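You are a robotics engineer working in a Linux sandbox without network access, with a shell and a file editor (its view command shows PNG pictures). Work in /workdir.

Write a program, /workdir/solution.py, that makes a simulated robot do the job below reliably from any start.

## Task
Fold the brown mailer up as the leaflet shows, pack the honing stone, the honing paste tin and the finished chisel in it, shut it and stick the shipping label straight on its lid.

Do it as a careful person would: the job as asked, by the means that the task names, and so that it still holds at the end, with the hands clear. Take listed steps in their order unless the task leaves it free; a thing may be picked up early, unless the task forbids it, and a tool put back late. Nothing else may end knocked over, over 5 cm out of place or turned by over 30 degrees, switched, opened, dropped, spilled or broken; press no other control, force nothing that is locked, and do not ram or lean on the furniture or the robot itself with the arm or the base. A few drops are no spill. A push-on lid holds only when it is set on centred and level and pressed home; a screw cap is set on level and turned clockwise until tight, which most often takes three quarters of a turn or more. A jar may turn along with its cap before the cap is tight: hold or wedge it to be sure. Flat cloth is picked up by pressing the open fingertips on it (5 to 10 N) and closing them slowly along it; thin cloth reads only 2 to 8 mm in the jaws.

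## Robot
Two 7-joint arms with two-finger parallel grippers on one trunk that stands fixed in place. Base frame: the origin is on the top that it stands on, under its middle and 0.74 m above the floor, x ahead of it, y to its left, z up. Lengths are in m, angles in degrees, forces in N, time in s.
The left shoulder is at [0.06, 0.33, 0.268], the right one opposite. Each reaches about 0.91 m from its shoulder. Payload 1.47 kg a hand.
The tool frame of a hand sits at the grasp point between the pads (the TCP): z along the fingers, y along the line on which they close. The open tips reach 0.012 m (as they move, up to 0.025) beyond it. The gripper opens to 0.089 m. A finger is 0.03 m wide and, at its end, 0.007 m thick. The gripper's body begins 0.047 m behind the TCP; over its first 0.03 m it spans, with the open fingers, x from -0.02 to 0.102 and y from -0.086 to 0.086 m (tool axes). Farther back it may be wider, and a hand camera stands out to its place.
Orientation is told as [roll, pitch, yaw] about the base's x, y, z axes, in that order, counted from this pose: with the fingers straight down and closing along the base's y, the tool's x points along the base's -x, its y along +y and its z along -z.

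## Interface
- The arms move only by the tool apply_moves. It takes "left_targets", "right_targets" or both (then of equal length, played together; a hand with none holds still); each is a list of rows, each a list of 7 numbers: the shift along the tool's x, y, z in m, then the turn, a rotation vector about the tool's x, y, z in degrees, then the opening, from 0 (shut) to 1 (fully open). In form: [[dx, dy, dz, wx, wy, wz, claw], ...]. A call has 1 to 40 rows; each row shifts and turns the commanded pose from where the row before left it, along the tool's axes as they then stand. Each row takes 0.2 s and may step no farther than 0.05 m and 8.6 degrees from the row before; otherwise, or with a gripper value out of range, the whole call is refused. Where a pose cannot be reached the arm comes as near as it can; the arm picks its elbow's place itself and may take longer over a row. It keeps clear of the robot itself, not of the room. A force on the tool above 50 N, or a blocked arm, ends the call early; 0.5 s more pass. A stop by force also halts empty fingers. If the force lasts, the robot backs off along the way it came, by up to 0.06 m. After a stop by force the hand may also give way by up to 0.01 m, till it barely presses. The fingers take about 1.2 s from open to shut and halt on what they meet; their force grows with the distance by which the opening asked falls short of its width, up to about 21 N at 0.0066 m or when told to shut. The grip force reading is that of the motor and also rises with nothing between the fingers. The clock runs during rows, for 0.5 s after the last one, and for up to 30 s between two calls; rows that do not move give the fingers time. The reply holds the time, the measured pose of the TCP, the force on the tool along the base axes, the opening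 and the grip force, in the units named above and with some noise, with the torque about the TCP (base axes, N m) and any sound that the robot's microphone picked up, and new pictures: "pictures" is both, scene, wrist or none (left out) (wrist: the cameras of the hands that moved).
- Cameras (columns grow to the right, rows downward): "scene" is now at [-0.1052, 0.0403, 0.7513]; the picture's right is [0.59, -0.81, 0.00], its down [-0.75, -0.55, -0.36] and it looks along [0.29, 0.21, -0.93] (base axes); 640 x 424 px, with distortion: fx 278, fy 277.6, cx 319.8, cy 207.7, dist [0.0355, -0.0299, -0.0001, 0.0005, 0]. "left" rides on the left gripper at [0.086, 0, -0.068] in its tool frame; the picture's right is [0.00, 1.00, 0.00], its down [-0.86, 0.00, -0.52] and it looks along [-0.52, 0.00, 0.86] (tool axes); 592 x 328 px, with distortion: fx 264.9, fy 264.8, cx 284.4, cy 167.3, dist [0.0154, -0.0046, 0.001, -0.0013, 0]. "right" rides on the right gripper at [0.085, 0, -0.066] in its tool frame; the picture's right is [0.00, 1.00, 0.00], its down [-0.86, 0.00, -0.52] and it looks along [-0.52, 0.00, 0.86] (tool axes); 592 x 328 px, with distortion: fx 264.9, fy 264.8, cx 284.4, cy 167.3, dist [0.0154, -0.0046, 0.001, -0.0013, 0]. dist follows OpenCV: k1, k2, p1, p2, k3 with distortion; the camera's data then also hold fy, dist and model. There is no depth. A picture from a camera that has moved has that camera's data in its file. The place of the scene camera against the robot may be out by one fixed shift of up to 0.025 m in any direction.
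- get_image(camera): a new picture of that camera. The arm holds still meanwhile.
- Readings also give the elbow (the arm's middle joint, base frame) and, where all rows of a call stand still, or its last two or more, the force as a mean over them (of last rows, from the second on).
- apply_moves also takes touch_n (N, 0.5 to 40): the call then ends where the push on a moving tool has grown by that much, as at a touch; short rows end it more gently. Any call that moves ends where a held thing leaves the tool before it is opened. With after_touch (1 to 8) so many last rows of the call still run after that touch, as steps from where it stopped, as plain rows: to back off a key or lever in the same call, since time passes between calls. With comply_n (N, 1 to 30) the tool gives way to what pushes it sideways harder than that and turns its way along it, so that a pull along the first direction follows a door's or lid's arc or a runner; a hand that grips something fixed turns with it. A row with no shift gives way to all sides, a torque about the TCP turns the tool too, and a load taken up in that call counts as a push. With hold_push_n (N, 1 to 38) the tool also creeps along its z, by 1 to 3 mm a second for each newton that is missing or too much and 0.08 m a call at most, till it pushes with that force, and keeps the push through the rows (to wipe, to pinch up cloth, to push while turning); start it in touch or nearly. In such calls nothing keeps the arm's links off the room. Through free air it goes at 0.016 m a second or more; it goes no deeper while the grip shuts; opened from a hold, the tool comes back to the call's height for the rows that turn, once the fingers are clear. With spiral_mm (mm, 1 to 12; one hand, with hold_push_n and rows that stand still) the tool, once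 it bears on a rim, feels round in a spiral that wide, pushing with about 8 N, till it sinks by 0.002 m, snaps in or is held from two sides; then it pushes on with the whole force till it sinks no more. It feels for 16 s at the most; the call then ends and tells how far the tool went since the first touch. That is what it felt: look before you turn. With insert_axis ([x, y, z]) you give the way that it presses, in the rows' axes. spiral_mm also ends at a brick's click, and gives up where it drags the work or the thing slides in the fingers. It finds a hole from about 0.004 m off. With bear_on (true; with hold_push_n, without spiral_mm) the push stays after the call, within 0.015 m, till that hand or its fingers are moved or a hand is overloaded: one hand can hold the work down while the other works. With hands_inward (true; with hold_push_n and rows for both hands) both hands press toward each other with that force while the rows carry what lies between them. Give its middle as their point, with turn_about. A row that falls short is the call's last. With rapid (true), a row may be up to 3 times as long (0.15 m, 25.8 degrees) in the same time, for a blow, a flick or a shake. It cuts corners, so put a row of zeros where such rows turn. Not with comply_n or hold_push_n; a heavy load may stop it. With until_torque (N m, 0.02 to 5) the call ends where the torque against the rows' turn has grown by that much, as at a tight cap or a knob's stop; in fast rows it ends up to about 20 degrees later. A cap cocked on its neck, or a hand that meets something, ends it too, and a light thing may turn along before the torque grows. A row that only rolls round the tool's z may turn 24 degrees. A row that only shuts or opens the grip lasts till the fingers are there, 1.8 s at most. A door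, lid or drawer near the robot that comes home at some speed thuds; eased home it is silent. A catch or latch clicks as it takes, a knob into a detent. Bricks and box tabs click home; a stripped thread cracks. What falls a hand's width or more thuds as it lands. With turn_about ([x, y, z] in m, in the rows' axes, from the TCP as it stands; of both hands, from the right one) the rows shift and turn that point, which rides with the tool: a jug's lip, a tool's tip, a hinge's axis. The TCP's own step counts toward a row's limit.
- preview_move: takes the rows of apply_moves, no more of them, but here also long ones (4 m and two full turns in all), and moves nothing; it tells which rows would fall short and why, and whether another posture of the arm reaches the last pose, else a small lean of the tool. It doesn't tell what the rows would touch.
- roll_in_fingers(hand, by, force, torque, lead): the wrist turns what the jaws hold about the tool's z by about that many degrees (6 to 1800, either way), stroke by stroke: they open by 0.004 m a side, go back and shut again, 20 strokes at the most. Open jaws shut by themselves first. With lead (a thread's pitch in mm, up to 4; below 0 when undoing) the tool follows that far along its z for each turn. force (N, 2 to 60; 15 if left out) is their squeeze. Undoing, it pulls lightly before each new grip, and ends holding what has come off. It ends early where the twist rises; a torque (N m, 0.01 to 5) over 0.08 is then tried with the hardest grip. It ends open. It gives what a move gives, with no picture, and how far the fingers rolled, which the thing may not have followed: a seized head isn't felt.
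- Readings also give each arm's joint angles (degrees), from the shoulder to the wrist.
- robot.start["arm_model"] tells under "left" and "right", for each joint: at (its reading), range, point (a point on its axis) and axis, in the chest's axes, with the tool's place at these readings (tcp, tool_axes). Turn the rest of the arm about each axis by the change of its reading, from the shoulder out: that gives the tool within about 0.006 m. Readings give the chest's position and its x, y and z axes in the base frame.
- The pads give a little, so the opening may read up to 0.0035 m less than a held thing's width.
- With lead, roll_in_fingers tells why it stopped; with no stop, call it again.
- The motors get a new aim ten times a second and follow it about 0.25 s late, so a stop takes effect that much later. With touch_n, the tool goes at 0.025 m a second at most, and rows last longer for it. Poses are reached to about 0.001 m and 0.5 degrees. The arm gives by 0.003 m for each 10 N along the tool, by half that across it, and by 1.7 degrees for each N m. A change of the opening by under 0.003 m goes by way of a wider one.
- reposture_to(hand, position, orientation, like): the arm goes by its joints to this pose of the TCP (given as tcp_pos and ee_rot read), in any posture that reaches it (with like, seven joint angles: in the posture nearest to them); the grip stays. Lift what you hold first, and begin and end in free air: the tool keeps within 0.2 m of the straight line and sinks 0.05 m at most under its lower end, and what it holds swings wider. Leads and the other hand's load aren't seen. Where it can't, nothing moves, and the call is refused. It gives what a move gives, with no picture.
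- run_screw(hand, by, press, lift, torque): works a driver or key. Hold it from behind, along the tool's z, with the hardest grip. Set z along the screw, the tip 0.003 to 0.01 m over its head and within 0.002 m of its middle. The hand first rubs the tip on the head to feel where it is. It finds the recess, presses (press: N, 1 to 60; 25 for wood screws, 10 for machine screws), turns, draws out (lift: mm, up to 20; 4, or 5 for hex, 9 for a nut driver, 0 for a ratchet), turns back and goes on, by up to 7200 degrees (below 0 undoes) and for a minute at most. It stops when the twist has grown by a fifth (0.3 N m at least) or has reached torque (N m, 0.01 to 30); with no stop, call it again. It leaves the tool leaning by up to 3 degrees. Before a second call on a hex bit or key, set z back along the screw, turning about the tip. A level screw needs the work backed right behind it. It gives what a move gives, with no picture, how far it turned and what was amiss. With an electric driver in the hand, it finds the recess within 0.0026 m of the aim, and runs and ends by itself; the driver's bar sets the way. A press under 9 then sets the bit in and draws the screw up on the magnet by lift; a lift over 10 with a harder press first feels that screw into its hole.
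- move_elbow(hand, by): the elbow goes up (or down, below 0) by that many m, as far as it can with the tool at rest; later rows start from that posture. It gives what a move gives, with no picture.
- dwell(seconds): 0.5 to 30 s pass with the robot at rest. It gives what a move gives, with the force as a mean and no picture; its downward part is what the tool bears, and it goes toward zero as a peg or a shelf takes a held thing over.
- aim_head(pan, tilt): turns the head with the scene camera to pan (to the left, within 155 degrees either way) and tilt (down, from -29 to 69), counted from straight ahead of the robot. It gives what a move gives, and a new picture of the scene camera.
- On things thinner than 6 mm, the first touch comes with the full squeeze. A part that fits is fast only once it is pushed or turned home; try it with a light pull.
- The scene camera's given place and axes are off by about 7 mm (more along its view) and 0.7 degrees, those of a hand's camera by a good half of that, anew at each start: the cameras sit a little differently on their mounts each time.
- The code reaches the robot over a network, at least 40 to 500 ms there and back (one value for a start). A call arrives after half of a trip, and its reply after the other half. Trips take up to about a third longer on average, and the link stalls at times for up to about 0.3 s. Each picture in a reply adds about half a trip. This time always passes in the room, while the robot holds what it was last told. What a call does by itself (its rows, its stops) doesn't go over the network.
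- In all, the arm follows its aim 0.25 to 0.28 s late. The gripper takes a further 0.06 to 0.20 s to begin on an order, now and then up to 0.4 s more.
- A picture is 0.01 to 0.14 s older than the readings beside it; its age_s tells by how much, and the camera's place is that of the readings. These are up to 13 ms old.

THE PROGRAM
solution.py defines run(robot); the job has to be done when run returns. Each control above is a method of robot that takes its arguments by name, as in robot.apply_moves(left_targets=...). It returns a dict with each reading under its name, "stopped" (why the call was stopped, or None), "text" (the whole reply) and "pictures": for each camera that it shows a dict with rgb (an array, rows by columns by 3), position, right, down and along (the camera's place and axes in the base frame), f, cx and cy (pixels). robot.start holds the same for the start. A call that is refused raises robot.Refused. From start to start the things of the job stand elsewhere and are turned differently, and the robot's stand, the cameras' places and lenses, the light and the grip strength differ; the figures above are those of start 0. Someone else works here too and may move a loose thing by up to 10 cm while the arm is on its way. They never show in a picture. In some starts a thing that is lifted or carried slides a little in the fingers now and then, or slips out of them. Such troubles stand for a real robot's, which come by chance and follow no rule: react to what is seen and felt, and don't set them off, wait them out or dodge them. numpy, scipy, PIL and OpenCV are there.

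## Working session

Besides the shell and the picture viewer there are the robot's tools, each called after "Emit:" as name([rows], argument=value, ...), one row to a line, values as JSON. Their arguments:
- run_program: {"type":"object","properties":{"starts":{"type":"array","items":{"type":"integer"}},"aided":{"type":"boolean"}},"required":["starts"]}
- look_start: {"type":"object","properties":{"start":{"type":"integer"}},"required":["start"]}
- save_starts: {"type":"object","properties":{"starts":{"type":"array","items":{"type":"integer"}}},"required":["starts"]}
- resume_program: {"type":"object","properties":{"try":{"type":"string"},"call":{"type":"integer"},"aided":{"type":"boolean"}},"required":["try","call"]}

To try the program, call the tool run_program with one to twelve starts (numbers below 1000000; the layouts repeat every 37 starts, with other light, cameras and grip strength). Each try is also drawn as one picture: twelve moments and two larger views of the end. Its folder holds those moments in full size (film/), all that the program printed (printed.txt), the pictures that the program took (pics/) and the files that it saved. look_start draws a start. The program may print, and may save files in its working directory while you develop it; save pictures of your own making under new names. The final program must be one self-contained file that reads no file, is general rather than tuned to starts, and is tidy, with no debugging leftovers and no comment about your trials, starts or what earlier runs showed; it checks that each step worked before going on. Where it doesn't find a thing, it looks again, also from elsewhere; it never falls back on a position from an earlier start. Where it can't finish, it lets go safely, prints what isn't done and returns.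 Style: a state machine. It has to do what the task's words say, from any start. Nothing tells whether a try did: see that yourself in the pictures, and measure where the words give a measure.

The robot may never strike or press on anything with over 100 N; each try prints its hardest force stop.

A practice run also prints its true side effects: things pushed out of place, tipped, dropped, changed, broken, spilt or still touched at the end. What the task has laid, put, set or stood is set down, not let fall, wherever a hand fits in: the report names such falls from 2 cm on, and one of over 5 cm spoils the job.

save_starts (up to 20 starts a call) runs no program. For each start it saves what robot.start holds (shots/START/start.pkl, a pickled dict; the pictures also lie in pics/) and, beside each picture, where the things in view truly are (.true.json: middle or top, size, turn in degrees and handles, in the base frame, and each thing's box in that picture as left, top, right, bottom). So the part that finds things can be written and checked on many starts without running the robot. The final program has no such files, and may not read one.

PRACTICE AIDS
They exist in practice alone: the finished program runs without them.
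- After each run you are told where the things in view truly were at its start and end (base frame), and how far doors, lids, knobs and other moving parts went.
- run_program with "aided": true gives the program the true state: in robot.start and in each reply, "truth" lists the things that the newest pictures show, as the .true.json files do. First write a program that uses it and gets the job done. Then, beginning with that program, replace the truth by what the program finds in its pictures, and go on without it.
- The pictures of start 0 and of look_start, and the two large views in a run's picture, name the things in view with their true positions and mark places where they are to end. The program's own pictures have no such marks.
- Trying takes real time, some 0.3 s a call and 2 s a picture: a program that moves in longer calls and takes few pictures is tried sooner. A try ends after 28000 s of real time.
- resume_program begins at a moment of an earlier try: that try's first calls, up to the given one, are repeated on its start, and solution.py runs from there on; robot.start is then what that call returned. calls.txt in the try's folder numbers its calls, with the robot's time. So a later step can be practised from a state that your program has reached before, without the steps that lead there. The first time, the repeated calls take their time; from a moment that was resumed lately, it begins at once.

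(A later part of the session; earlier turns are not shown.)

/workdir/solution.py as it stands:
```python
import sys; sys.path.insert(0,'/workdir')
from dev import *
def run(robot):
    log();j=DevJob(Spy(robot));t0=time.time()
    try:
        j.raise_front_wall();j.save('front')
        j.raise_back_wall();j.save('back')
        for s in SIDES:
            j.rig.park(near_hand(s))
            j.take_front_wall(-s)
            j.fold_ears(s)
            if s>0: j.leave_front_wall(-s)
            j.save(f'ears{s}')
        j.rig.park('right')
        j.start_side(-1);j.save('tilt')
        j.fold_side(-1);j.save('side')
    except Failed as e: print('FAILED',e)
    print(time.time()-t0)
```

View /workdir/v/a.png

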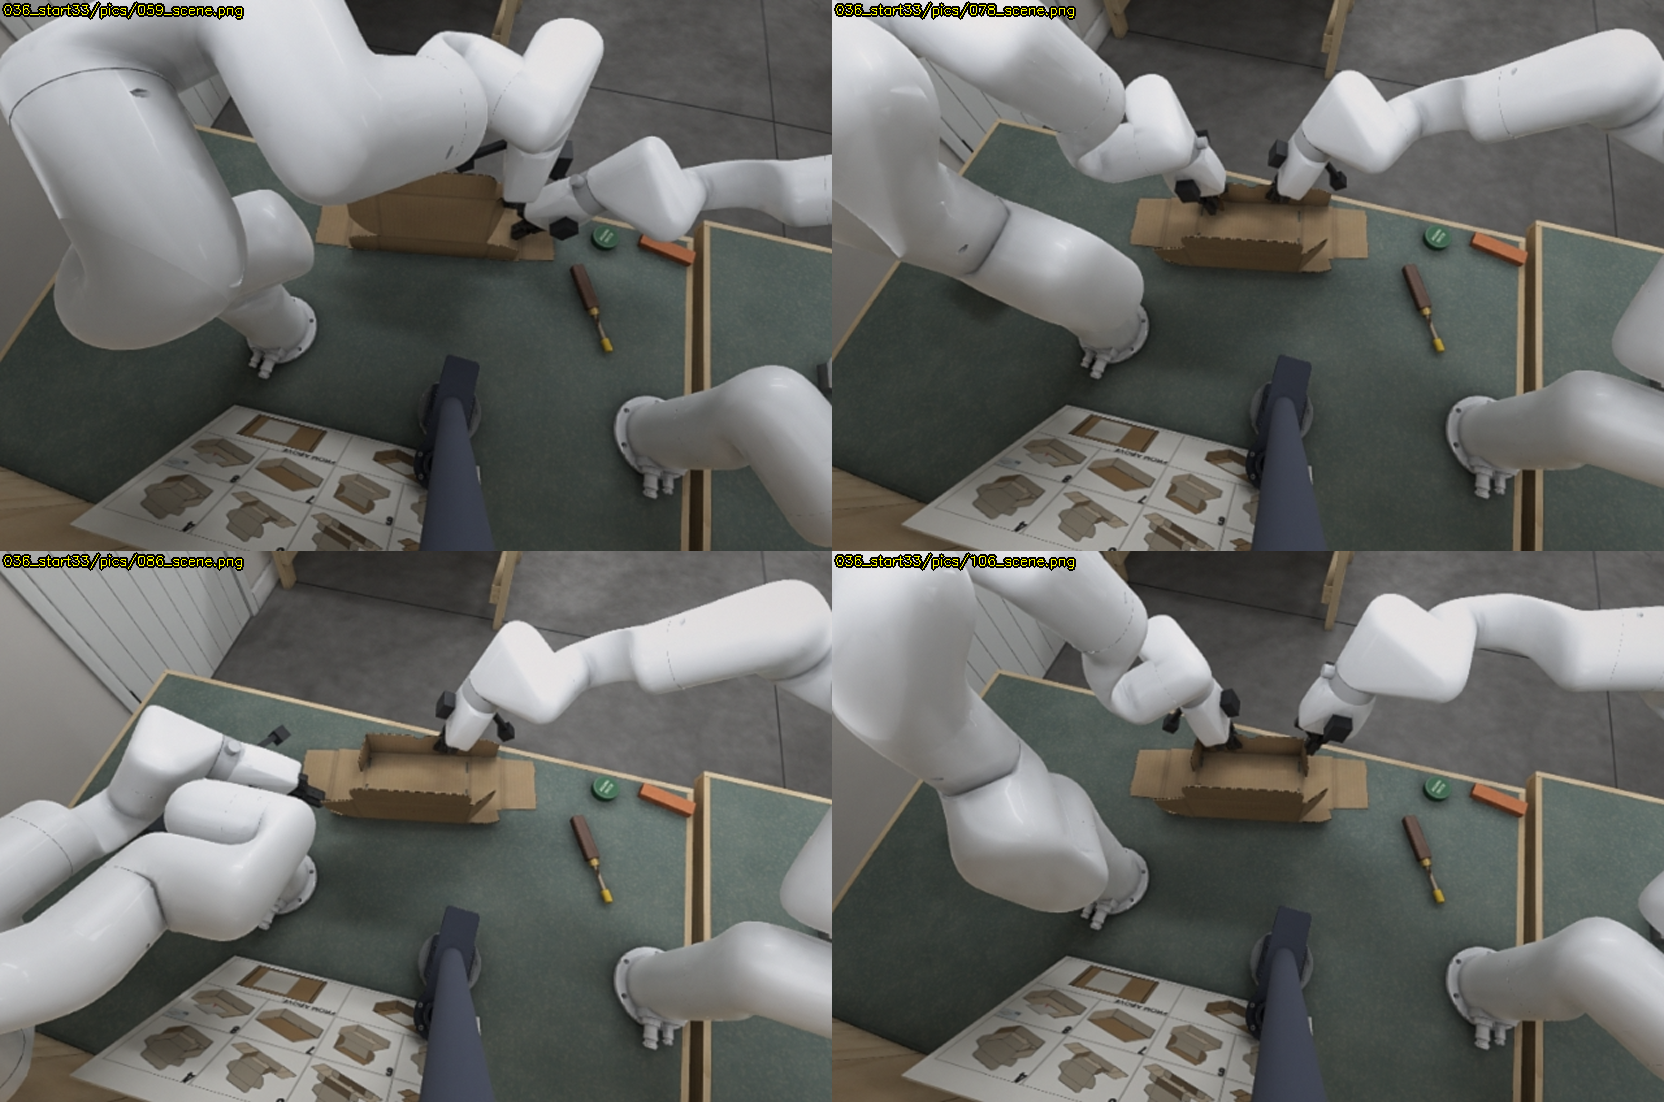

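```bash
cd /workdir && wc -l src/*.py dev.py solution.py kin.py lib0.py tools/*
```

```text
  304 src/a_core.py
  118 src/b_mailer.py
  220 src/e_fold.py
   41 src/f_room.py
   77 dev.py
   18 solution.py
   23 kin.py
   48 lib0.py
   24 tools/draw.py
    4 tools/last.sh
   32 tools/layouts.py
   18 tools/mont.py
   29 tools/short.py
  956 total
```

```bash
cd /workdir && cat src/a_core.py
```

```text
import cv2
import numpy as np
from scipy import ndimage, optimize, spatial
from scipy.spatial.transform import Rotation

HANDS = ("left", "right")
EX, EY, UP = np.eye(3)
SPAN = 0.089                        # full opening of a gripper
HOME_AXES = np.diag([-1.0, 1.0, -1.0])
SHOULDER = {"left": np.array([0.06, 0.33, 0.268]), "right": np.array([0.06, -0.33, 0.268])}
PARK = {"left": np.array([0.36, 0.48, 0.24]), "right": np.array([0.36, -0.48, 0.24])}
STILL = [(None,)]                   # a waypoint that stays where it is


class Failed(Exception):
    """A step could not be done, or its check showed that it did not work."""


# ---------------------------------------------------------------- geometry

def vec(*values):
    return np.array(values, float)


def unit(v):
    return np.asarray(v, float) / np.linalg.norm(v)


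def turn(axis, degrees):
    return Rotation.from_rotvec(np.radians(degrees) * unit(axis)).as_matrix()


def sin(degrees):
    return np.sin(np.radians(degrees))


def cos(degrees):
    return np.cos(np.radians(degrees))


def heading(v):
    return float(np.degrees(np.arctan2(v[1], v[0])))


def wrap(degrees, period=360.0):
    return (degrees + period / 2) % period - period / 2


def angle_between(a, b):
    return np.degrees(Rotation.from_matrix(a.T @ b).magnitude())


def tool_axes(camera_side, lean_to=None, lean=0.0):
    """Fingers down, camera toward camera_side, then the wrist leaned toward lean_to."""
    x = unit(vec(camera_side[0], camera_side[1], 0))
    axes = np.stack([x, np.cross(-UP, x), -UP], 1)
    return axes if lean_to is None else turn(np.cross(UP, lean_to), lean) @ axes


def tip_reach(grip):
    """How far the fingertips stand beyond the TCP at this opening."""
    return np.interp(grip, [0, .12, .25, .38, .5, .62, .75, .88, 1],
                     [24.3, 24.9, 25.1, 24.8, 23.8, 22.1, 19.6, 16.2, 12.3]) / 1000


def tip_offset(axes, grip, side=None):
    """From the TCP to midway between the tips, or to the pad's end of the finger that lies toward side."""
    across = 0.0 if side is None else np.sign(axes[:, 1] @ side) * grip * SPAN / 2
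    return axes @ vec(0, across, tip_reach(grip))


def tip_at(point, axes, grip, side=None):
    """The waypoint that puts that tip at point."""
    return point - tip_offset(axes, grip, side), axes, grip


def hand_points(grip):
    """Points on the fingers and the body of a hand, in its tool frame."""
    half, reach = grip * SPAN * 500, tip_reach(grip) * 1000
    finger = [(x, half + y, s) for x in (-15, -5, 5, 15) for y in (0, 6) for s in range(0, 39, 2)]
    back = [(half + 13, s) for s in range(8, 49, 2)] + [(half + 13 + 3.5 * k, 48 + k) for k in range(1, 11)]
    finger += [(x, y, s) for x in (-7, 7) for y, s in back + [(half + 48, 65), (half + 48, 72)]]
    points = [(x, side * y, reach - s) for x, y, s in finger for side in (1, -1)]
    for xs, y, zs in (((-28, 37), 52, (-46, -156)), ((-55, -30), 18, (-81, -118)), ((72, 115), 20, (-64, -101))):
        points += [(x, across, z) for x in np.linspace(*xs, 4) for across in np.linspace(-y, y, 5) for z in np.linspace(*zs, 6)]
    return np.array(points) / 1000


def other(hand):
    return "right" if hand == "left" else "left"


def side_of(hand):
    return 1 if hand == "left" else -1


# ---------------------------------------------------------------- the arms

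def column(x, y, radius, top):
    return np.array([(x + radius * cos(a), y + radius * sin(a), z)
                     for a in range(0, 360, 30) for z in np.arange(0, top, 0.025)])


TRUNK = np.vstack([column(-0.014, 0, 0.055, 0.6), column(0.06, 0.33, 0.065, 0.34), column(0.06, -0.33, 0.065, 0.34)])


def arm_balls(hand, position, axes, grip):
    """Balls (centres, radii) that enclose a hand, its wrist and its forearm, the elbow being up."""
    half = grip * SPAN / 2
    pairs = [(0, half + 0.004, 0.012, 0.017), (0, half + 0.009, -0.015, 0.017), (0, half + 0.035, -0.045, 0.02),
             (0, 0.022, -0.07, 0.038), (0, 0.018, -0.125, 0.04)]
    balls = np.array(pairs + [(x, -y, z, r) for x, y, z, r in pairs]
                     + [(-0.04, 0, -0.1, 0.027), (0.094, 0, -0.082, 0.03), (0.06, 0, -0.105, 0.015),
                        (0, 0, -0.175, 0.048), (0, 0, -0.225, 0.05), (0, 0, -0.265, 0.05)])
    knee = position - 0.247 * axes[:, 2]
    outward = (knee - SHOULDER[hand]) * vec(1, 1, 0)
    wrist = knee - 0.076 * unit(outward - axes[:, 2] * (outward @ axes[:, 2]))
    reach = wrist - SHOULDER[hand]
    length = np.clip(np.linalg.norm(reach), 0.13, 0.64)
    along = (0.298 ** 2 - 0.351 ** 2 + length ** 2) / (2 * length)
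    upward = unit(UP - unit(reach) * unit(reach)[2])
    elbow = SHOULDER[hand] + unit(reach) * along + upward * np.sqrt(0.298 ** 2 - along ** 2)
    forearm = wrist + np.outer((0, 0.2, 0.4, 0.7, 1), elbow - wrist)
    return np.vstack([position + balls[:, :3] @ axes.T, forearm]), np.r_[balls[:, 3], 0.06, 0.055, 0.055, 0.06, 0.065]


def arm_gap(hand, pose, other_pose):
    """How far apart the arms are, with hand at pose and the other one at other_pose."""
    (centres, radii), (others, other_radii) = arm_balls(hand, *pose), arm_balls(other(hand), *other_pose)
    return (np.linalg.norm(centres[:, None] - others, axis=2) - radii[:, None] - other_radii).min()


class Rig:
    """The robot, with the commanded pose of each hand kept in the base frame."""

    def __init__(self, robot):
        self.robot = robot
        self.reply = robot.start
        self.aim, self.grip = {}, {}
        self.loaded = set()         # hands whose commanded pose has crept away in a force-controlled move
        self.keep_off()
        for hand in HANDS:
            self.resync(hand)
            self.grip[hand] = float(np.clip(self.width(hand) / SPAN, 0, 1))

    def call(self, name, **arguments):
        self.reply = {**self.reply, **getattr(self.robot, name)(**arguments)}
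        return self.reply

    def pose(self, hand):
        axes = Rotation.from_euler("xyz", self.reply[hand + "_ee_rot"], degrees=True).as_matrix()
        return vec(*self.reply[hand + "_tcp_pos"]), axes @ HOME_AXES

    def width(self, hand):
        return self.reply[hand + "_gripper_width"]

    def force(self, hand):
        return vec(*self.reply[hand + "_wrist_force"])

    def tip(self, hand, side=None):
        position, axes = self.pose(hand)
        return position + tip_offset(axes, self.width(hand) / SPAN, side)

    def resync(self, hand):
        self.aim[hand] = self.pose(hand)

    def _poses(self, hand, waypoints, step, swing):
        """One pose per row. A waypoint is (position, axes, grip); what is left out or None stays."""
        position, axes = self.aim[hand]
        grip, poses = self.grip[hand], []
        for waypoint in waypoints:
            given = (*waypoint, None, None)[:3]
            goal, goal_axes, grip = (old if new is None else new for new, old in zip(given, (position, axes, grip)))
            spin = Rotation.from_matrix(axes.T @ goal_axes).as_rotvec()
            rows = max(np.linalg.norm(goal - position) / step, np.degrees(np.linalg.norm(spin)) / swing)
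            rows = max(1, int(np.ceil(rows - 1e-6)))
            for part in np.arange(1, rows + 1) / rows:
                poses.append((position + (goal - position) * part,
                              axes @ Rotation.from_rotvec(spin * part).as_matrix(), grip))
            position, axes = goal, goal_axes
        return poses

    def play(self, paths, step=0.045, swing=8.4, **options):
        """Runs waypoints for one or both hands. Returns why the move ended early, or None."""
        plans = {hand: self._poses(hand, path, step, swing) for hand, path in paths.items()}
        length = max(len(plan) for plan in plans.values())
        for plan in plans.values():
            plan += plan[-1:] * (length - len(plan))
        for first in range(0, length, 40):
            targets = {}
            for hand, plan in plans.items():
                rows = targets[hand + "_targets"] = []
                for goal, goal_axes, grip in plan[first:first + 40]:
                    position, axes = self.aim[hand]
                    spin = np.degrees(Rotation.from_matrix(axes.T @ goal_axes).as_rotvec())
                    rows.append([float(v) for v in (*(axes.T @ (goal - position)), *spin, grip)])
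                    self.aim[hand], self.grip[hand] = (goal, goal_axes), grip
            reply = self.call("apply_moves", **targets, **options)
            reason = reply["stopped"] or ("out of reach" if "out of reach" in reply["text"] else None)
            for hand in plans:
                if "hold_push_n" in options:
                    self.loaded.add(hand)
                if reason or hand in self.loaded:
                    self.resync(hand)
                if "hold_push_n" not in options:
                    self.loaded.discard(hand)
            if reason:
                return reason
        return None

    def move(self, hand, waypoints, **options):
        return self.play({hand: waypoints}, **options)

    @staticmethod
    def must(reason):
        if reason:
            raise Failed("a move ended early: " + reason)

    def shift(self, hand, by, grip=None, **options):
        return self.move(hand, [(self.aim[hand][0] + by, None, grip)], **options)

    def set_grip(self, hand, grip):
        return self.move(hand, [(None, None, grip)])

    def route(self, hand, goal, height, vias=()):
        """Waypoints up to height, round the shoulder and down to goal. The wrist rolls the way that
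        its last joint allows: all along the way, or between the two places vias."""
        position, axes = self.aim[hand]
        shoulder = SHOULDER[hand]

        def polar(place, tool):
            lean = Rotation.align_vectors([tool[:, 2]], [-UP])[0]
            bearing = heading(place - 0.25 * tool[:, 2] - shoulder)
            roll = wrap(bearing - heading(lean.inv().apply(tool[:, 0])))
            return vec(np.hypot(*(place - shoulder)[:2]), heading(place - shoulder), max(place[2], height),
                       *lean.as_rotvec(), bearing, roll)

        def pose(radius, azimuth, z, lean_x, lean_y, lean_z, bearing, roll):
            place = vec(shoulder[0] + radius * cos(azimuth), shoulder[1] + radius * sin(azimuth), z)
            upright = tool_axes((cos(bearing - roll), sin(bearing - roll)))
            return place, Rotation.from_rotvec((lean_x, lean_y, lean_z)).as_matrix() @ upright

        stops = [polar(position, axes), polar(*goal[:2])]
        joint = -side_of(hand) * self.reply[hand + "_joint angles"][6]
        if abs(stops[0][7]) > 120 and abs(joint) > 120:
            stops[0][7] = joint + wrap(stops[0][7] - joint)
        stops[1:1] = [np.r_[polar(via, HOME_AXES)[:7], stop[7]] for via, stop in zip(vias, stops)]
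        path = [(*pose(*stops[0]), self.grip[hand])] if position[2] < height - 0.002 else []
        for first, last in zip(stops, stops[1:]):
            (p, a), (q, b) = pose(*first), pose(*last)
            roll = abs(last[7] - first[7] - last[6] + first[6]) + np.degrees(np.linalg.norm((last - first)[3:6])) / 2
            rows = int(np.ceil(max(np.linalg.norm(q - p) / 0.042, roll / 8, angle_between(a, b) / 8, 1)))
            path += [(*pose(*(first + (last - first) * part / rows)), goal[2]) for part in range(1, rows + 1)]
        return path + [goal]

    def travel(self, hand, goal, height=0.0):
        """Brings a hand to goal through free air, at that height at least, and clear of the other arm
        and of what stands about."""
        start, end = self.aim[hand][0], goal[0]
        near_start, near_end = (SHOULDER[hand] * vec(1, 1, 0) + 0.28 * unit((p - SHOULDER[hand]) * vec(1, 1, 0))
                                for p in (start, end))
        ends = [(pose, self.gaps(hand, pose) - 0.005) for pose in ((*self.aim[hand], self.grip[hand]), goal)]

        def free(pose):
            """Near its ends the way may be as narrow as it is there."""
            needed = [gaps + 0.2 * np.hypot(*(pose[0] - at[0])[:2]) + 0.0002 * angle_between(pose[1], at[1])
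                      for at, gaps in ends]
            return (self.gaps(hand, pose) >= np.min(needed + [vec(0.035, 0.018)], axis=0)).all()

        for vias in ((), (start, start), (end, end), (near_start, end), (start, near_end),
                     (near_start, near_end), (PARK[hand], PARK[hand])):
            for level in np.arange(max(height, min(start[2], end[2])), 0.42, 0.04):
                path = self.route(hand, goal, level, vias)
                if all(free(pose) for pose in self._poses(hand, path, 0.02, 10)):
                    return self.must(self.move(hand, path))
        raise Failed("no free way was found for the " + hand + " hand")

    def gaps(self, hand, pose):
        """How far that hand would be from the other arm, and from what stands about."""
        centres, radii = arm_balls(hand, *pose)
        return vec(arm_gap(hand, pose, (*self.aim[other(hand)], self.grip[other(hand)])),
                   (self.obstacles.query(centres)[0] - radii).min())

    def keep_off(self, *point_sets):
        self.obstacles = spatial.cKDTree(np.vstack([TRUNK, *point_sets]))

    def park(self, hand, height=0.2):
        self.travel(hand, (PARK[hand], tool_axes(EX), self.grip[hand]), height)

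    def push(self, hand, waypoints, direction, force, **options):
        """Runs waypoints while the hand keeps up a force along direction."""
        axis = [float(v) for v in self.aim[hand][1].T @ unit(direction)]
        return self.move(hand, waypoints, hold_push_n=force, insert_axis=axis, **options)

    def press(self, hand, force, bias=0.0):
        """From just above a surface: down to the touch, then a push that lasts while the other hand works.
        The arm pushes askew at first; that is taken out, but for the sideways force bias."""
        if not self.shift(hand, -0.03 * UP, touch_n=4, step=0.005):
            raise Failed("nothing was felt under the holding hand")
        self.push(hand, STILL * 4, -UP, force, bear_on=True)
        for _ in range(2):
            askew = self.force(hand) * vec(1, 1, 0) + bias
            if np.linalg.norm(askew) > 2:
                self.push(hand, [(self.aim[hand][0] + 0.00055 * askew,)] + STILL * 2, -UP, force, bear_on=True)
```

```bash
cd /workdir && cat src/b_mailer.py src/e_fold.py
```

```text
# ---------------------------------------------------------------- the mailer

CARD = 0.003
FRONT, BACK, LID, TUCK = 0.0615, -0.0617, -0.125, -0.243        # creases of the flat blank, along its x
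EAR, SIDE, TOP, INNER, WING = 0.1049, 0.1083, 0.1713, 0.1781, 0.097     # and along its y
WALL = 0.063
SIDE_REACH = 0.239
SIDES = (1, -1)


def blank_panels():
    """name: (parent, a point of the crease, the way from it to the free edge, outline), as the blank lies flat.
    Its x runs from the middle of the base to the front wall, its y to the left."""
    def mirrored(half):
        return half + [(x, -y) for x, y in half[::-1]]

    def both_ends(half):
        return half + [(-x, y) for x, y in half[::-1]]

    panels = {"base": (None, None, None, mirrored([(61.5, 108.3), (-61.7, 108.3)])),
              "front": ("base", FRONT * EX, EX, mirrored([(61.5, 104.9), (124.5, 104.9)])),
              "back": ("base", BACK * EX, -EX, mirrored([(-61.7, 104.9), (-125, 104.9)])),
              "lid": ("back", LID * EX, -EX, mirrored([(-125, 97), (-243, 97)])),
              "tuck": ("lid", TUCK * EX, -EX, mirrored([(-243, 92), (-288, 92), (-300, 80)]))}
    ear = [(65, 104.9), (65, 162), (105, 162), (121, 145), (121, 104.9)]
    for side in SIDES:
        for name, parent, crease, outline in (
                ("front ear", "front", EAR, ear), ("back ear", "back", EAR, [(-x, y) for x, y in ear]),
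                ("outer", "base", SIDE, both_ends([(63, 108.3), (63, 171.3)])),
                ("top", ("outer", side), TOP, both_ends([(60, 171.3), (60, 178.1)])),
                ("inner", ("top", side), INNER, both_ends([(58, 178.1), (55, 239)])),
                ("wing", "lid", WING, [(-125, 97), (-140, 125), (-178, 150), (-219, 150), (-240, 97)])):
            panels[name, side] = (parent, side * crease * EY, side * EY, [(x, side * y) for x, y in outline])
    return {name: (*panel[:3], np.array(panel[3]) / 1000) for name, panel in panels.items()}


PANELS = blank_panels()


class Mailer:
    """Where the mailer stands and how far each crease is folded, in degrees."""

    def __init__(self, centre, facing, folds=None):
        self.centre, self.facing = vec(centre[0], centre[1], 0), facing
        self.x, self.y = vec(cos(facing), sin(facing), 0), vec(-sin(facing), cos(facing), 0)
        self.folds = {name: 0.0 for name in PANELS if name != "base"} | (folds or {})

    def folded(self, folds):
        return Mailer(self.centre, self.facing, self.folds | folds)

    def moved(self, centre, facing):
        return Mailer(centre, facing, self.folds)

    def at(self, x, y, z=0.0):
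        return self.centre + x * self.x + y * self.y + z * UP

    def local(self, points):
        return (points - self.centre) @ np.stack([self.x, self.y, UP], 1)

    def frame(self, name):
        """Rotation and shift that take a panel from the flat blank, whose mid-plane is z = 0, to its place."""
        parent, crease, outward, _ = PANELS[name]
        if parent is None:
            return np.stack([self.x, self.y, UP], 1), self.centre + CARD / 2 * UP
        rotation, shift = self.frame(parent)
        fold = turn(np.cross(outward, UP), self.folds[name])
        return rotation @ fold, shift + rotation @ (crease - fold @ crease)

    def on(self, name, x, y, inward=0.0):
        rotation, shift = self.frame(name)
        return rotation @ vec(x, y, inward) + shift

    def against(self, name, x, y, axes, grip=0.0, finger=None, face=-1):
        """The waypoint at which a hand, or its finger that lies toward finger, just touches a panel's outer (-1)
        or inner (1) face, with the tip beside that place of the panel."""
        rotation, shift = self.frame(name)
        position, points = tip_at(self.on(name, x, y), axes, grip, finger)[0], hand_points(grip)
        if finger is not None:
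            points = points[points[:, 1] * (axes[:, 1] @ finger) > 0]
        away = face * rotation[:, 2]
        away = unit(away - max(0, away @ axes[:, 2]) * axes[:, 2])
        local, local_away = (position + points @ axes.T - shift) @ rotation, away @ rotation
        needed = (face * CARD / 2 - local[:, 2]) / local_away[2]
        meets = within(PANELS[name][3], (local + np.outer(needed, local_away))[:, :2])
        return position + needed[meets].max(initial=0) * away, axes, grip

    def points(self, spacing=0.02):
        """Points all over the card."""
        found = []
        for name, (*_, outline) in PANELS.items():
            rotation, shift = self.frame(name)
            found.append(spread(outline, spacing) @ rotation[:, :2].T + shift)
        return np.vstack(found)


def within(outline, points):
    """Which of the points lie in a convex outline."""
    edges = np.roll(outline, -1, 0) - outline
    away = points[:, None] - outline
    turns = edges[:, 0] * away[..., 1] - edges[:, 1] * away[..., 0]
    return (turns >= 0).all(1) | (turns <= 0).all(1)


def spread(outline, spacing):
    """Points along a convex outline and within it."""
    rim = np.vstack([np.linspace(a, b, int(np.linalg.norm(b - a) / spacing) + 2)[:-1]
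                     for a, b in zip(outline, np.roll(outline, -1, 0))])
    middle = outline.mean(0)
    rings = int(np.ptp(outline, axis=0).min() / 2 / spacing) + 1
    return np.vstack([middle + (rim - middle) * part / rings for part in range(1, rings + 1)] + [middle])


def arc(outward, degrees, radius, behind=0.0):
    """From a level crease to a point of its flap, which lay toward outward and is folded up by degrees;
    behind is the distance from the flap's mid-plane toward its outer face."""
    return (radius * cos(degrees) + behind * sin(degrees)) * outward + (radius * sin(degrees) - behind * cos(degrees)) * UP


# ---------------------------------------------------------------- folding

def near_hand(side):
    """The hand on that side of the mailer."""
    return "left" if side > 0 else "right"


def keyframes(table, count):
    """Evenly spaced rows between the rows of a table."""
    table = np.array(table, float)
    at = np.linspace(0, len(table) - 1, count)
    return np.stack([np.interp(at, np.arange(len(table)), column) for column in table.T], 1)


class Folding:
    """The steps of the leaflet up to the open tray."""

    def hold_down(self, hand, spot, axes, force, bias=0.0):
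        self.rig.travel(hand, tip_at(spot + 0.018 * UP, axes, 0))
        self.rig.press(hand, force, bias)

    def lift_off(self, hand, by=0.05, grip=None):
        """Draws a hand back along its fingers."""
        self.rig.shift(hand, -by * self.rig.aim[hand][1][:, 2], grip)

    def pry(self, hand, crease, outward, reach, force, angle, camera_side):
        """Bends up a flap that lies flat: the flank of the shut fingers presses on its cut edge and takes it along."""
        rig = self.rig
        rig.travel(hand, tip_at(crease + (reach + 0.021) * outward + 0.011 * UP, tool_axes(camera_side), 0))
        rig.shift(hand, -0.017 * UP, touch_n=2, step=0.004)
        floor = rig.pose(hand)[0][2]
        for _ in range(6):
            before = rig.pose(hand)[0]
            level = rig.aim[hand][0] + (floor + 0.0004 - before[2]) * UP
            felt = rig.move(hand, [(level,), (level - 0.009 * outward,)], touch_n=2.5, step=0.002)
            if felt and (before - rig.pose(hand)[0]) @ outward < 0.0012:
                break
        else:
            raise Failed("the edge of the card was not felt")
        for part in (0.6, 1):
            rig.must(rig.push(hand, STILL * 3, -outward - 0.2 * UP, part * force))
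        seated = rig.aim[hand][0] - arc(outward, 0, reach)
        rig.must(rig.push(hand, [(seated + arc(outward, a, reach),) for a in np.linspace(0, angle, 11)[1:]],
                          -arc(outward, angle / 3, 1), force))
        rig.shift(hand, arc(outward, 0, reach + 0.012) - arc(outward, angle, reach) * vec(1, 1, 0), step=0.015)

    def raise_front_wall(self):
        rig, box = self.rig, self.box
        side = 1 if box.centre[1] > 0 else -1
        hand, holder = near_hand(side), near_hand(-side)
        rig.park(hand)
        top = tip_at(box.at(FRONT + 0.062, 0.028 * side, 0.04), tool_axes(box.x), 0)
        for y, lean in ((0.01, 0), (-0.005, 0), (-0.005, 8), (-0.01, 14), (-0.015, 20), (-0.02, 26)):
            spot, axes = box.at(-0.018, y * side), tool_axes(side * box.y, -side * box.y, lean)
            if arm_gap(hand, top, tip_at(spot, axes, 0)) > 0:
                break
        self.hold_down(holder, spot, axes, 26, 6 * box.x)
        self.pry(hand, box.on("base", FRONT, 0.028 * side), box.x, WALL, 13, 40, box.x)
        box = self.look()
        if box.folds["front"] < 7:
            raise Failed("the front wall did not come up")
        crease, axes = box.on("base", FRONT, 0.06 * side), tool_axes(-side * box.y, box.x, 25)

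        def under(angle, depth):
            return tip_at(crease + arc(box.x, angle, WALL, CARD / 2) + depth * axes[:, 2], axes, 0.33, box.x)
        rig.travel(hand, tip_at(crease + (WALL + 0.008) * box.x + 0.002 * UP, axes, 0.33, box.x))
        rig.move(hand, [tip_at(crease + (WALL - 0.003) * box.x + 0.002 * UP, axes, 0.33, box.x)] + STILL, step=0.005)
        rig.move(hand, [under(*at) for at in ((14, 0.007), (22, 0.008), (30, 0.01), (40, 0.014), (50, 0.021),
                                              (58, 0.028), (63, 0.033))], step=0.01)
        rig.move(hand, [self.on_front_wall(box, side, 65, 0.2)], step=0.004)
        rig.set_grip(hand, 0)
        if rig.width(hand) < 0.001:
            raise Failed("the front wall was not caught")
        self.lift_off(holder, 0.12)
        goal, self.side = self.room_for_lid()
        self.box = box = self.slide(hand, side, box, goal, 65).folded({"front": 65})
        self.look()
        self.rig.travel(holder, tip_at(box.at(-0.15, -0.07 * side, 0.005), tool_axes(-side * box.y, -side * box.y, 12), 0))

        def lifted(tilt):
            place, axes, grip = self.on_front_wall(box, side, 65 - tilt * 2 / 3)
            crease, rotation = box.on("base", BACK, 0), turn(-box.y, tilt)
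            return crease + rotation @ (place - crease) + 0.003 * sin(tilt) * UP, rotation @ axes, grip
        rig.must(rig.move(hand, [lifted(tilt) for tilt in np.linspace(0, 90, 16)]))
        self.look()
        rig.must(rig.move(hand, [lifted(tilt) for tilt in np.linspace(90, 42, 7)]))
        self.lift_off(holder, 0.2)
        rig.must(rig.move(hand, [lifted(tilt) for tilt in np.linspace(42, 0, 7)]))
        self.look()
        rig.move(hand, [self.on_front_wall(box, side, a) for a in (72, 80, 88, 95, 102, 94, 86, 78, 70, 60)])
        rig.set_grip(hand, 0.3)
        self.lift_off(hand)
        self.look()

    def on_front_wall(self, box, side, angle, grip=0):
        """The waypoint of a hand that has the front wall, at that angle, between its fingers."""
        return tip_at(box.on("base", FRONT, 0.06 * side) + arc(box.x, angle, 0.03),
                      tool_axes(-side * box.y, box.x, 90 - angle), grip)

    def slide(self, hand, side, box, goal, angle):
        """Draws the mailer over the table by its front wall."""
        way = [box.moved(box.centre + (goal.centre - box.centre) * part, box.facing + (goal.facing - box.facing) * part)
               for part in np.linspace(0, 1, 6)]
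        poses = [self.on_front_wall(stop, side, angle) for stop in way]
        self.rig.move(hand, [(place + 0.003 * UP, axes, grip) for place, axes, grip in poses] + poses[-1:],
                      step=0.015, swing=3)
        return way[-1]

    def front_path(self, box, side):
        axes = tool_axes(box.x)
        return [box.folded({"front": angle}).against("front", FRONT + reach, 0.08 * side, axes)
                for angle, reach in keyframes([(box.folds["front"] - 10, 0.036), (85, 0.046), (115, 0.048), (143, 0.05)], 16)]

    def back_path(self, box, side):
        axes, rest, way = tool_axes(-side * box.y), box.folds["back"], []
        for back, lid, reach, y in keyframes([(rest - 7, 0, 0.1, 0.131), ((rest + 90) / 2, 13, 0.144, 0.131), (95, 17, 0.15, 0.128),
                                              (112, 14, 0.115, 0.11), (127, 4, 0.075, 0.09), (142, 0, 0.052, 0.085)], 26):
            bent = box.folded({"back": back, "lid": lid})
            name = ("wing", side) if y > WING else "lid" if reach > WALL else "back"
            way.append(bent.against(name, BACK - reach, y * side, axes))
        return way

    def raise_back_wall(self):
        rig, box, side = self.rig, self.box, self.side
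        hand, holder = near_hand(-side), near_hand(side)
        self.hold_down(holder, box.at(0, 0.16 * side), tool_axes(box.x, side * box.y, 33), 14)
        way = self.front_path(box, side)
        rig.travel(hand, way[0])
        rig.move(hand, way + STILL, step=0.01)
        self.look()
        rig.shift(hand, 0.03 * box.x + 0.04 * UP, step=0.015)
        box = self.look()
        way = self.back_path(box, side)
        rig.travel(hand, way[0])
        rig.move(hand, way[:11], step=0.02)
        self.look()
        rig.move(hand, way[11:] + STILL, step=0.02)
        self.look()
        rig.move(hand, way[:4:-1], step=0.03)
        self.lift_off(holder)
        rig.shift(hand, -0.02 * box.x + 0.03 * UP)
        self.look()

    def holding(self, box, side, grip=0.0, y=0.03):
        """The waypoint of the hand on that side when it holds the upright front wall."""
        return tip_at(box.on("base", FRONT, y * side) + 0.022 * UP, tool_axes(side * box.y, side * box.y, 22), grip)

    def take_front_wall(self, side):
        rig, hand, box = self.rig, near_hand(side), self.box
        place, axes, grip = self.holding(box, side, 0.45)
        place = place + WALL * cos(box.folds["front"]) / 2 * box.x
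        rig.travel(hand, (place - 0.065 * axes[:, 2], axes, grip))
        rig.must(rig.move(hand, [(place,), self.holding(box, side, grip)], step=0.02))
        rig.set_grip(hand, 0)
        if rig.width(hand) < 0.001:
            raise Failed("the front wall was not caught")
        return self.look()

    def leave_front_wall(self, side):
        self.rig.set_grip(near_hand(side), 0.4)
        self.lift_off(near_hand(side), 0.07)

    def ear_path(self, box, end, side):
        name = ("front ear" if end > 0 else "back ear", side)
        leans = (14, 14, 14, 14) if end > 0 else (45, 42, 24, 14)
        return [box.folded({name: angle}).against(name, end * 0.086, side * (EAR + 0.041), tool_axes(box.x, side * box.y, lean))
                for angle, lean in keyframes(list(zip((-12, 45, 100, 155), leans)), 22)]

    def fold_ears(self, side):
        rig, hand = self.rig, near_hand(side)
        for end in (1, -1):
            way = self.ear_path(self.box, end, side)
            rig.travel(hand, (way[0][0] - 0.06 * way[0][1][:, 2], *way[0][1:]))
            rig.move(hand, way[:1], step=0.02)
            rig.move(hand, way + STILL, step=0.012)
            self.look()
            rig.move(hand, way[:-6:-1])
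            self.lift_off(hand, 0.065)
            self.look()

    def start_side(self, side):
        """Tips the mailer toward that side, so that the table bends the side wall up."""
        rig, holder, box = self.rig, near_hand(-side), self.box
        place, axes = rig.aim[holder]
        crease = box.on("base", 0, side * SIDE)
        way = [(crease + rotation @ (place - crease), rotation @ axes)
               for rotation in (turn(-side * box.x, tilt) for tilt in np.linspace(0, 60, 11))]
        rig.must(rig.move(holder, way + STILL))
        self.look()
        rig.must(rig.move(holder, way[::-1]))
        return self.look()

    def side_path(self, box, side):
        """The inner finger lays the side over the ears and rolls its end down, while the outer one backs the wall."""
        rest, way, inward = box.folds["outer", side], [], -side * box.y
        for outer, top, inner, reach, lean, grip in keyframes([
                (rest - 7, 0, 0, 0.012, 10, 0), ((rest + 90) / 2, 7, 7, 0.038, 22, 0), (90, 10, 10, 0.043, 30, 0.4),
                (91, 45, 15, 0.043, 30, 0.72), (91, 70, 20, 0.043, 26, 0.72)], 21):
            bent = box.folded({("outer", side): outer, ("top", side): top, ("inner", side): inner})
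            way.append(bent.against(("inner", side), 0.006, side * (INNER + reach), tool_axes(box.x, -inward, lean), grip, inward))
        for down, reach, lean in keyframes([(8, 0.043, 24), (35, 0.044, 17), (62, 0.047, 8), (88, 0.05, 0)], 16):
            bent = box.folded({("outer", side): 90, ("top", side): 90, ("inner", side): down})
            tip = bent.on(("inner", side), 0.006, side * (INNER + reach), -CARD / 2)
            grip = (SIDE + CARD / 2 - side * box.local(tip)[1]) / cos(lean) / SPAN
            way.append(tip_at(tip, tool_axes(box.x, -inward, lean), grip, inward))
        return way

    def fold_side(self, side):
        rig, hand, box = self.rig, near_hand(side), self.box
        way = self.side_path(box, side)
        rig.travel(hand, way[0])
        for k in range(0, 37, 4):
            rig.move(hand, way[k:k + 4], step=0.015)
        rig.set_grip(hand, 0)
        self.look()
        rig.set_grip(hand, 0.35)
        self.lift_off(hand, 0.08)
        self.look()
```

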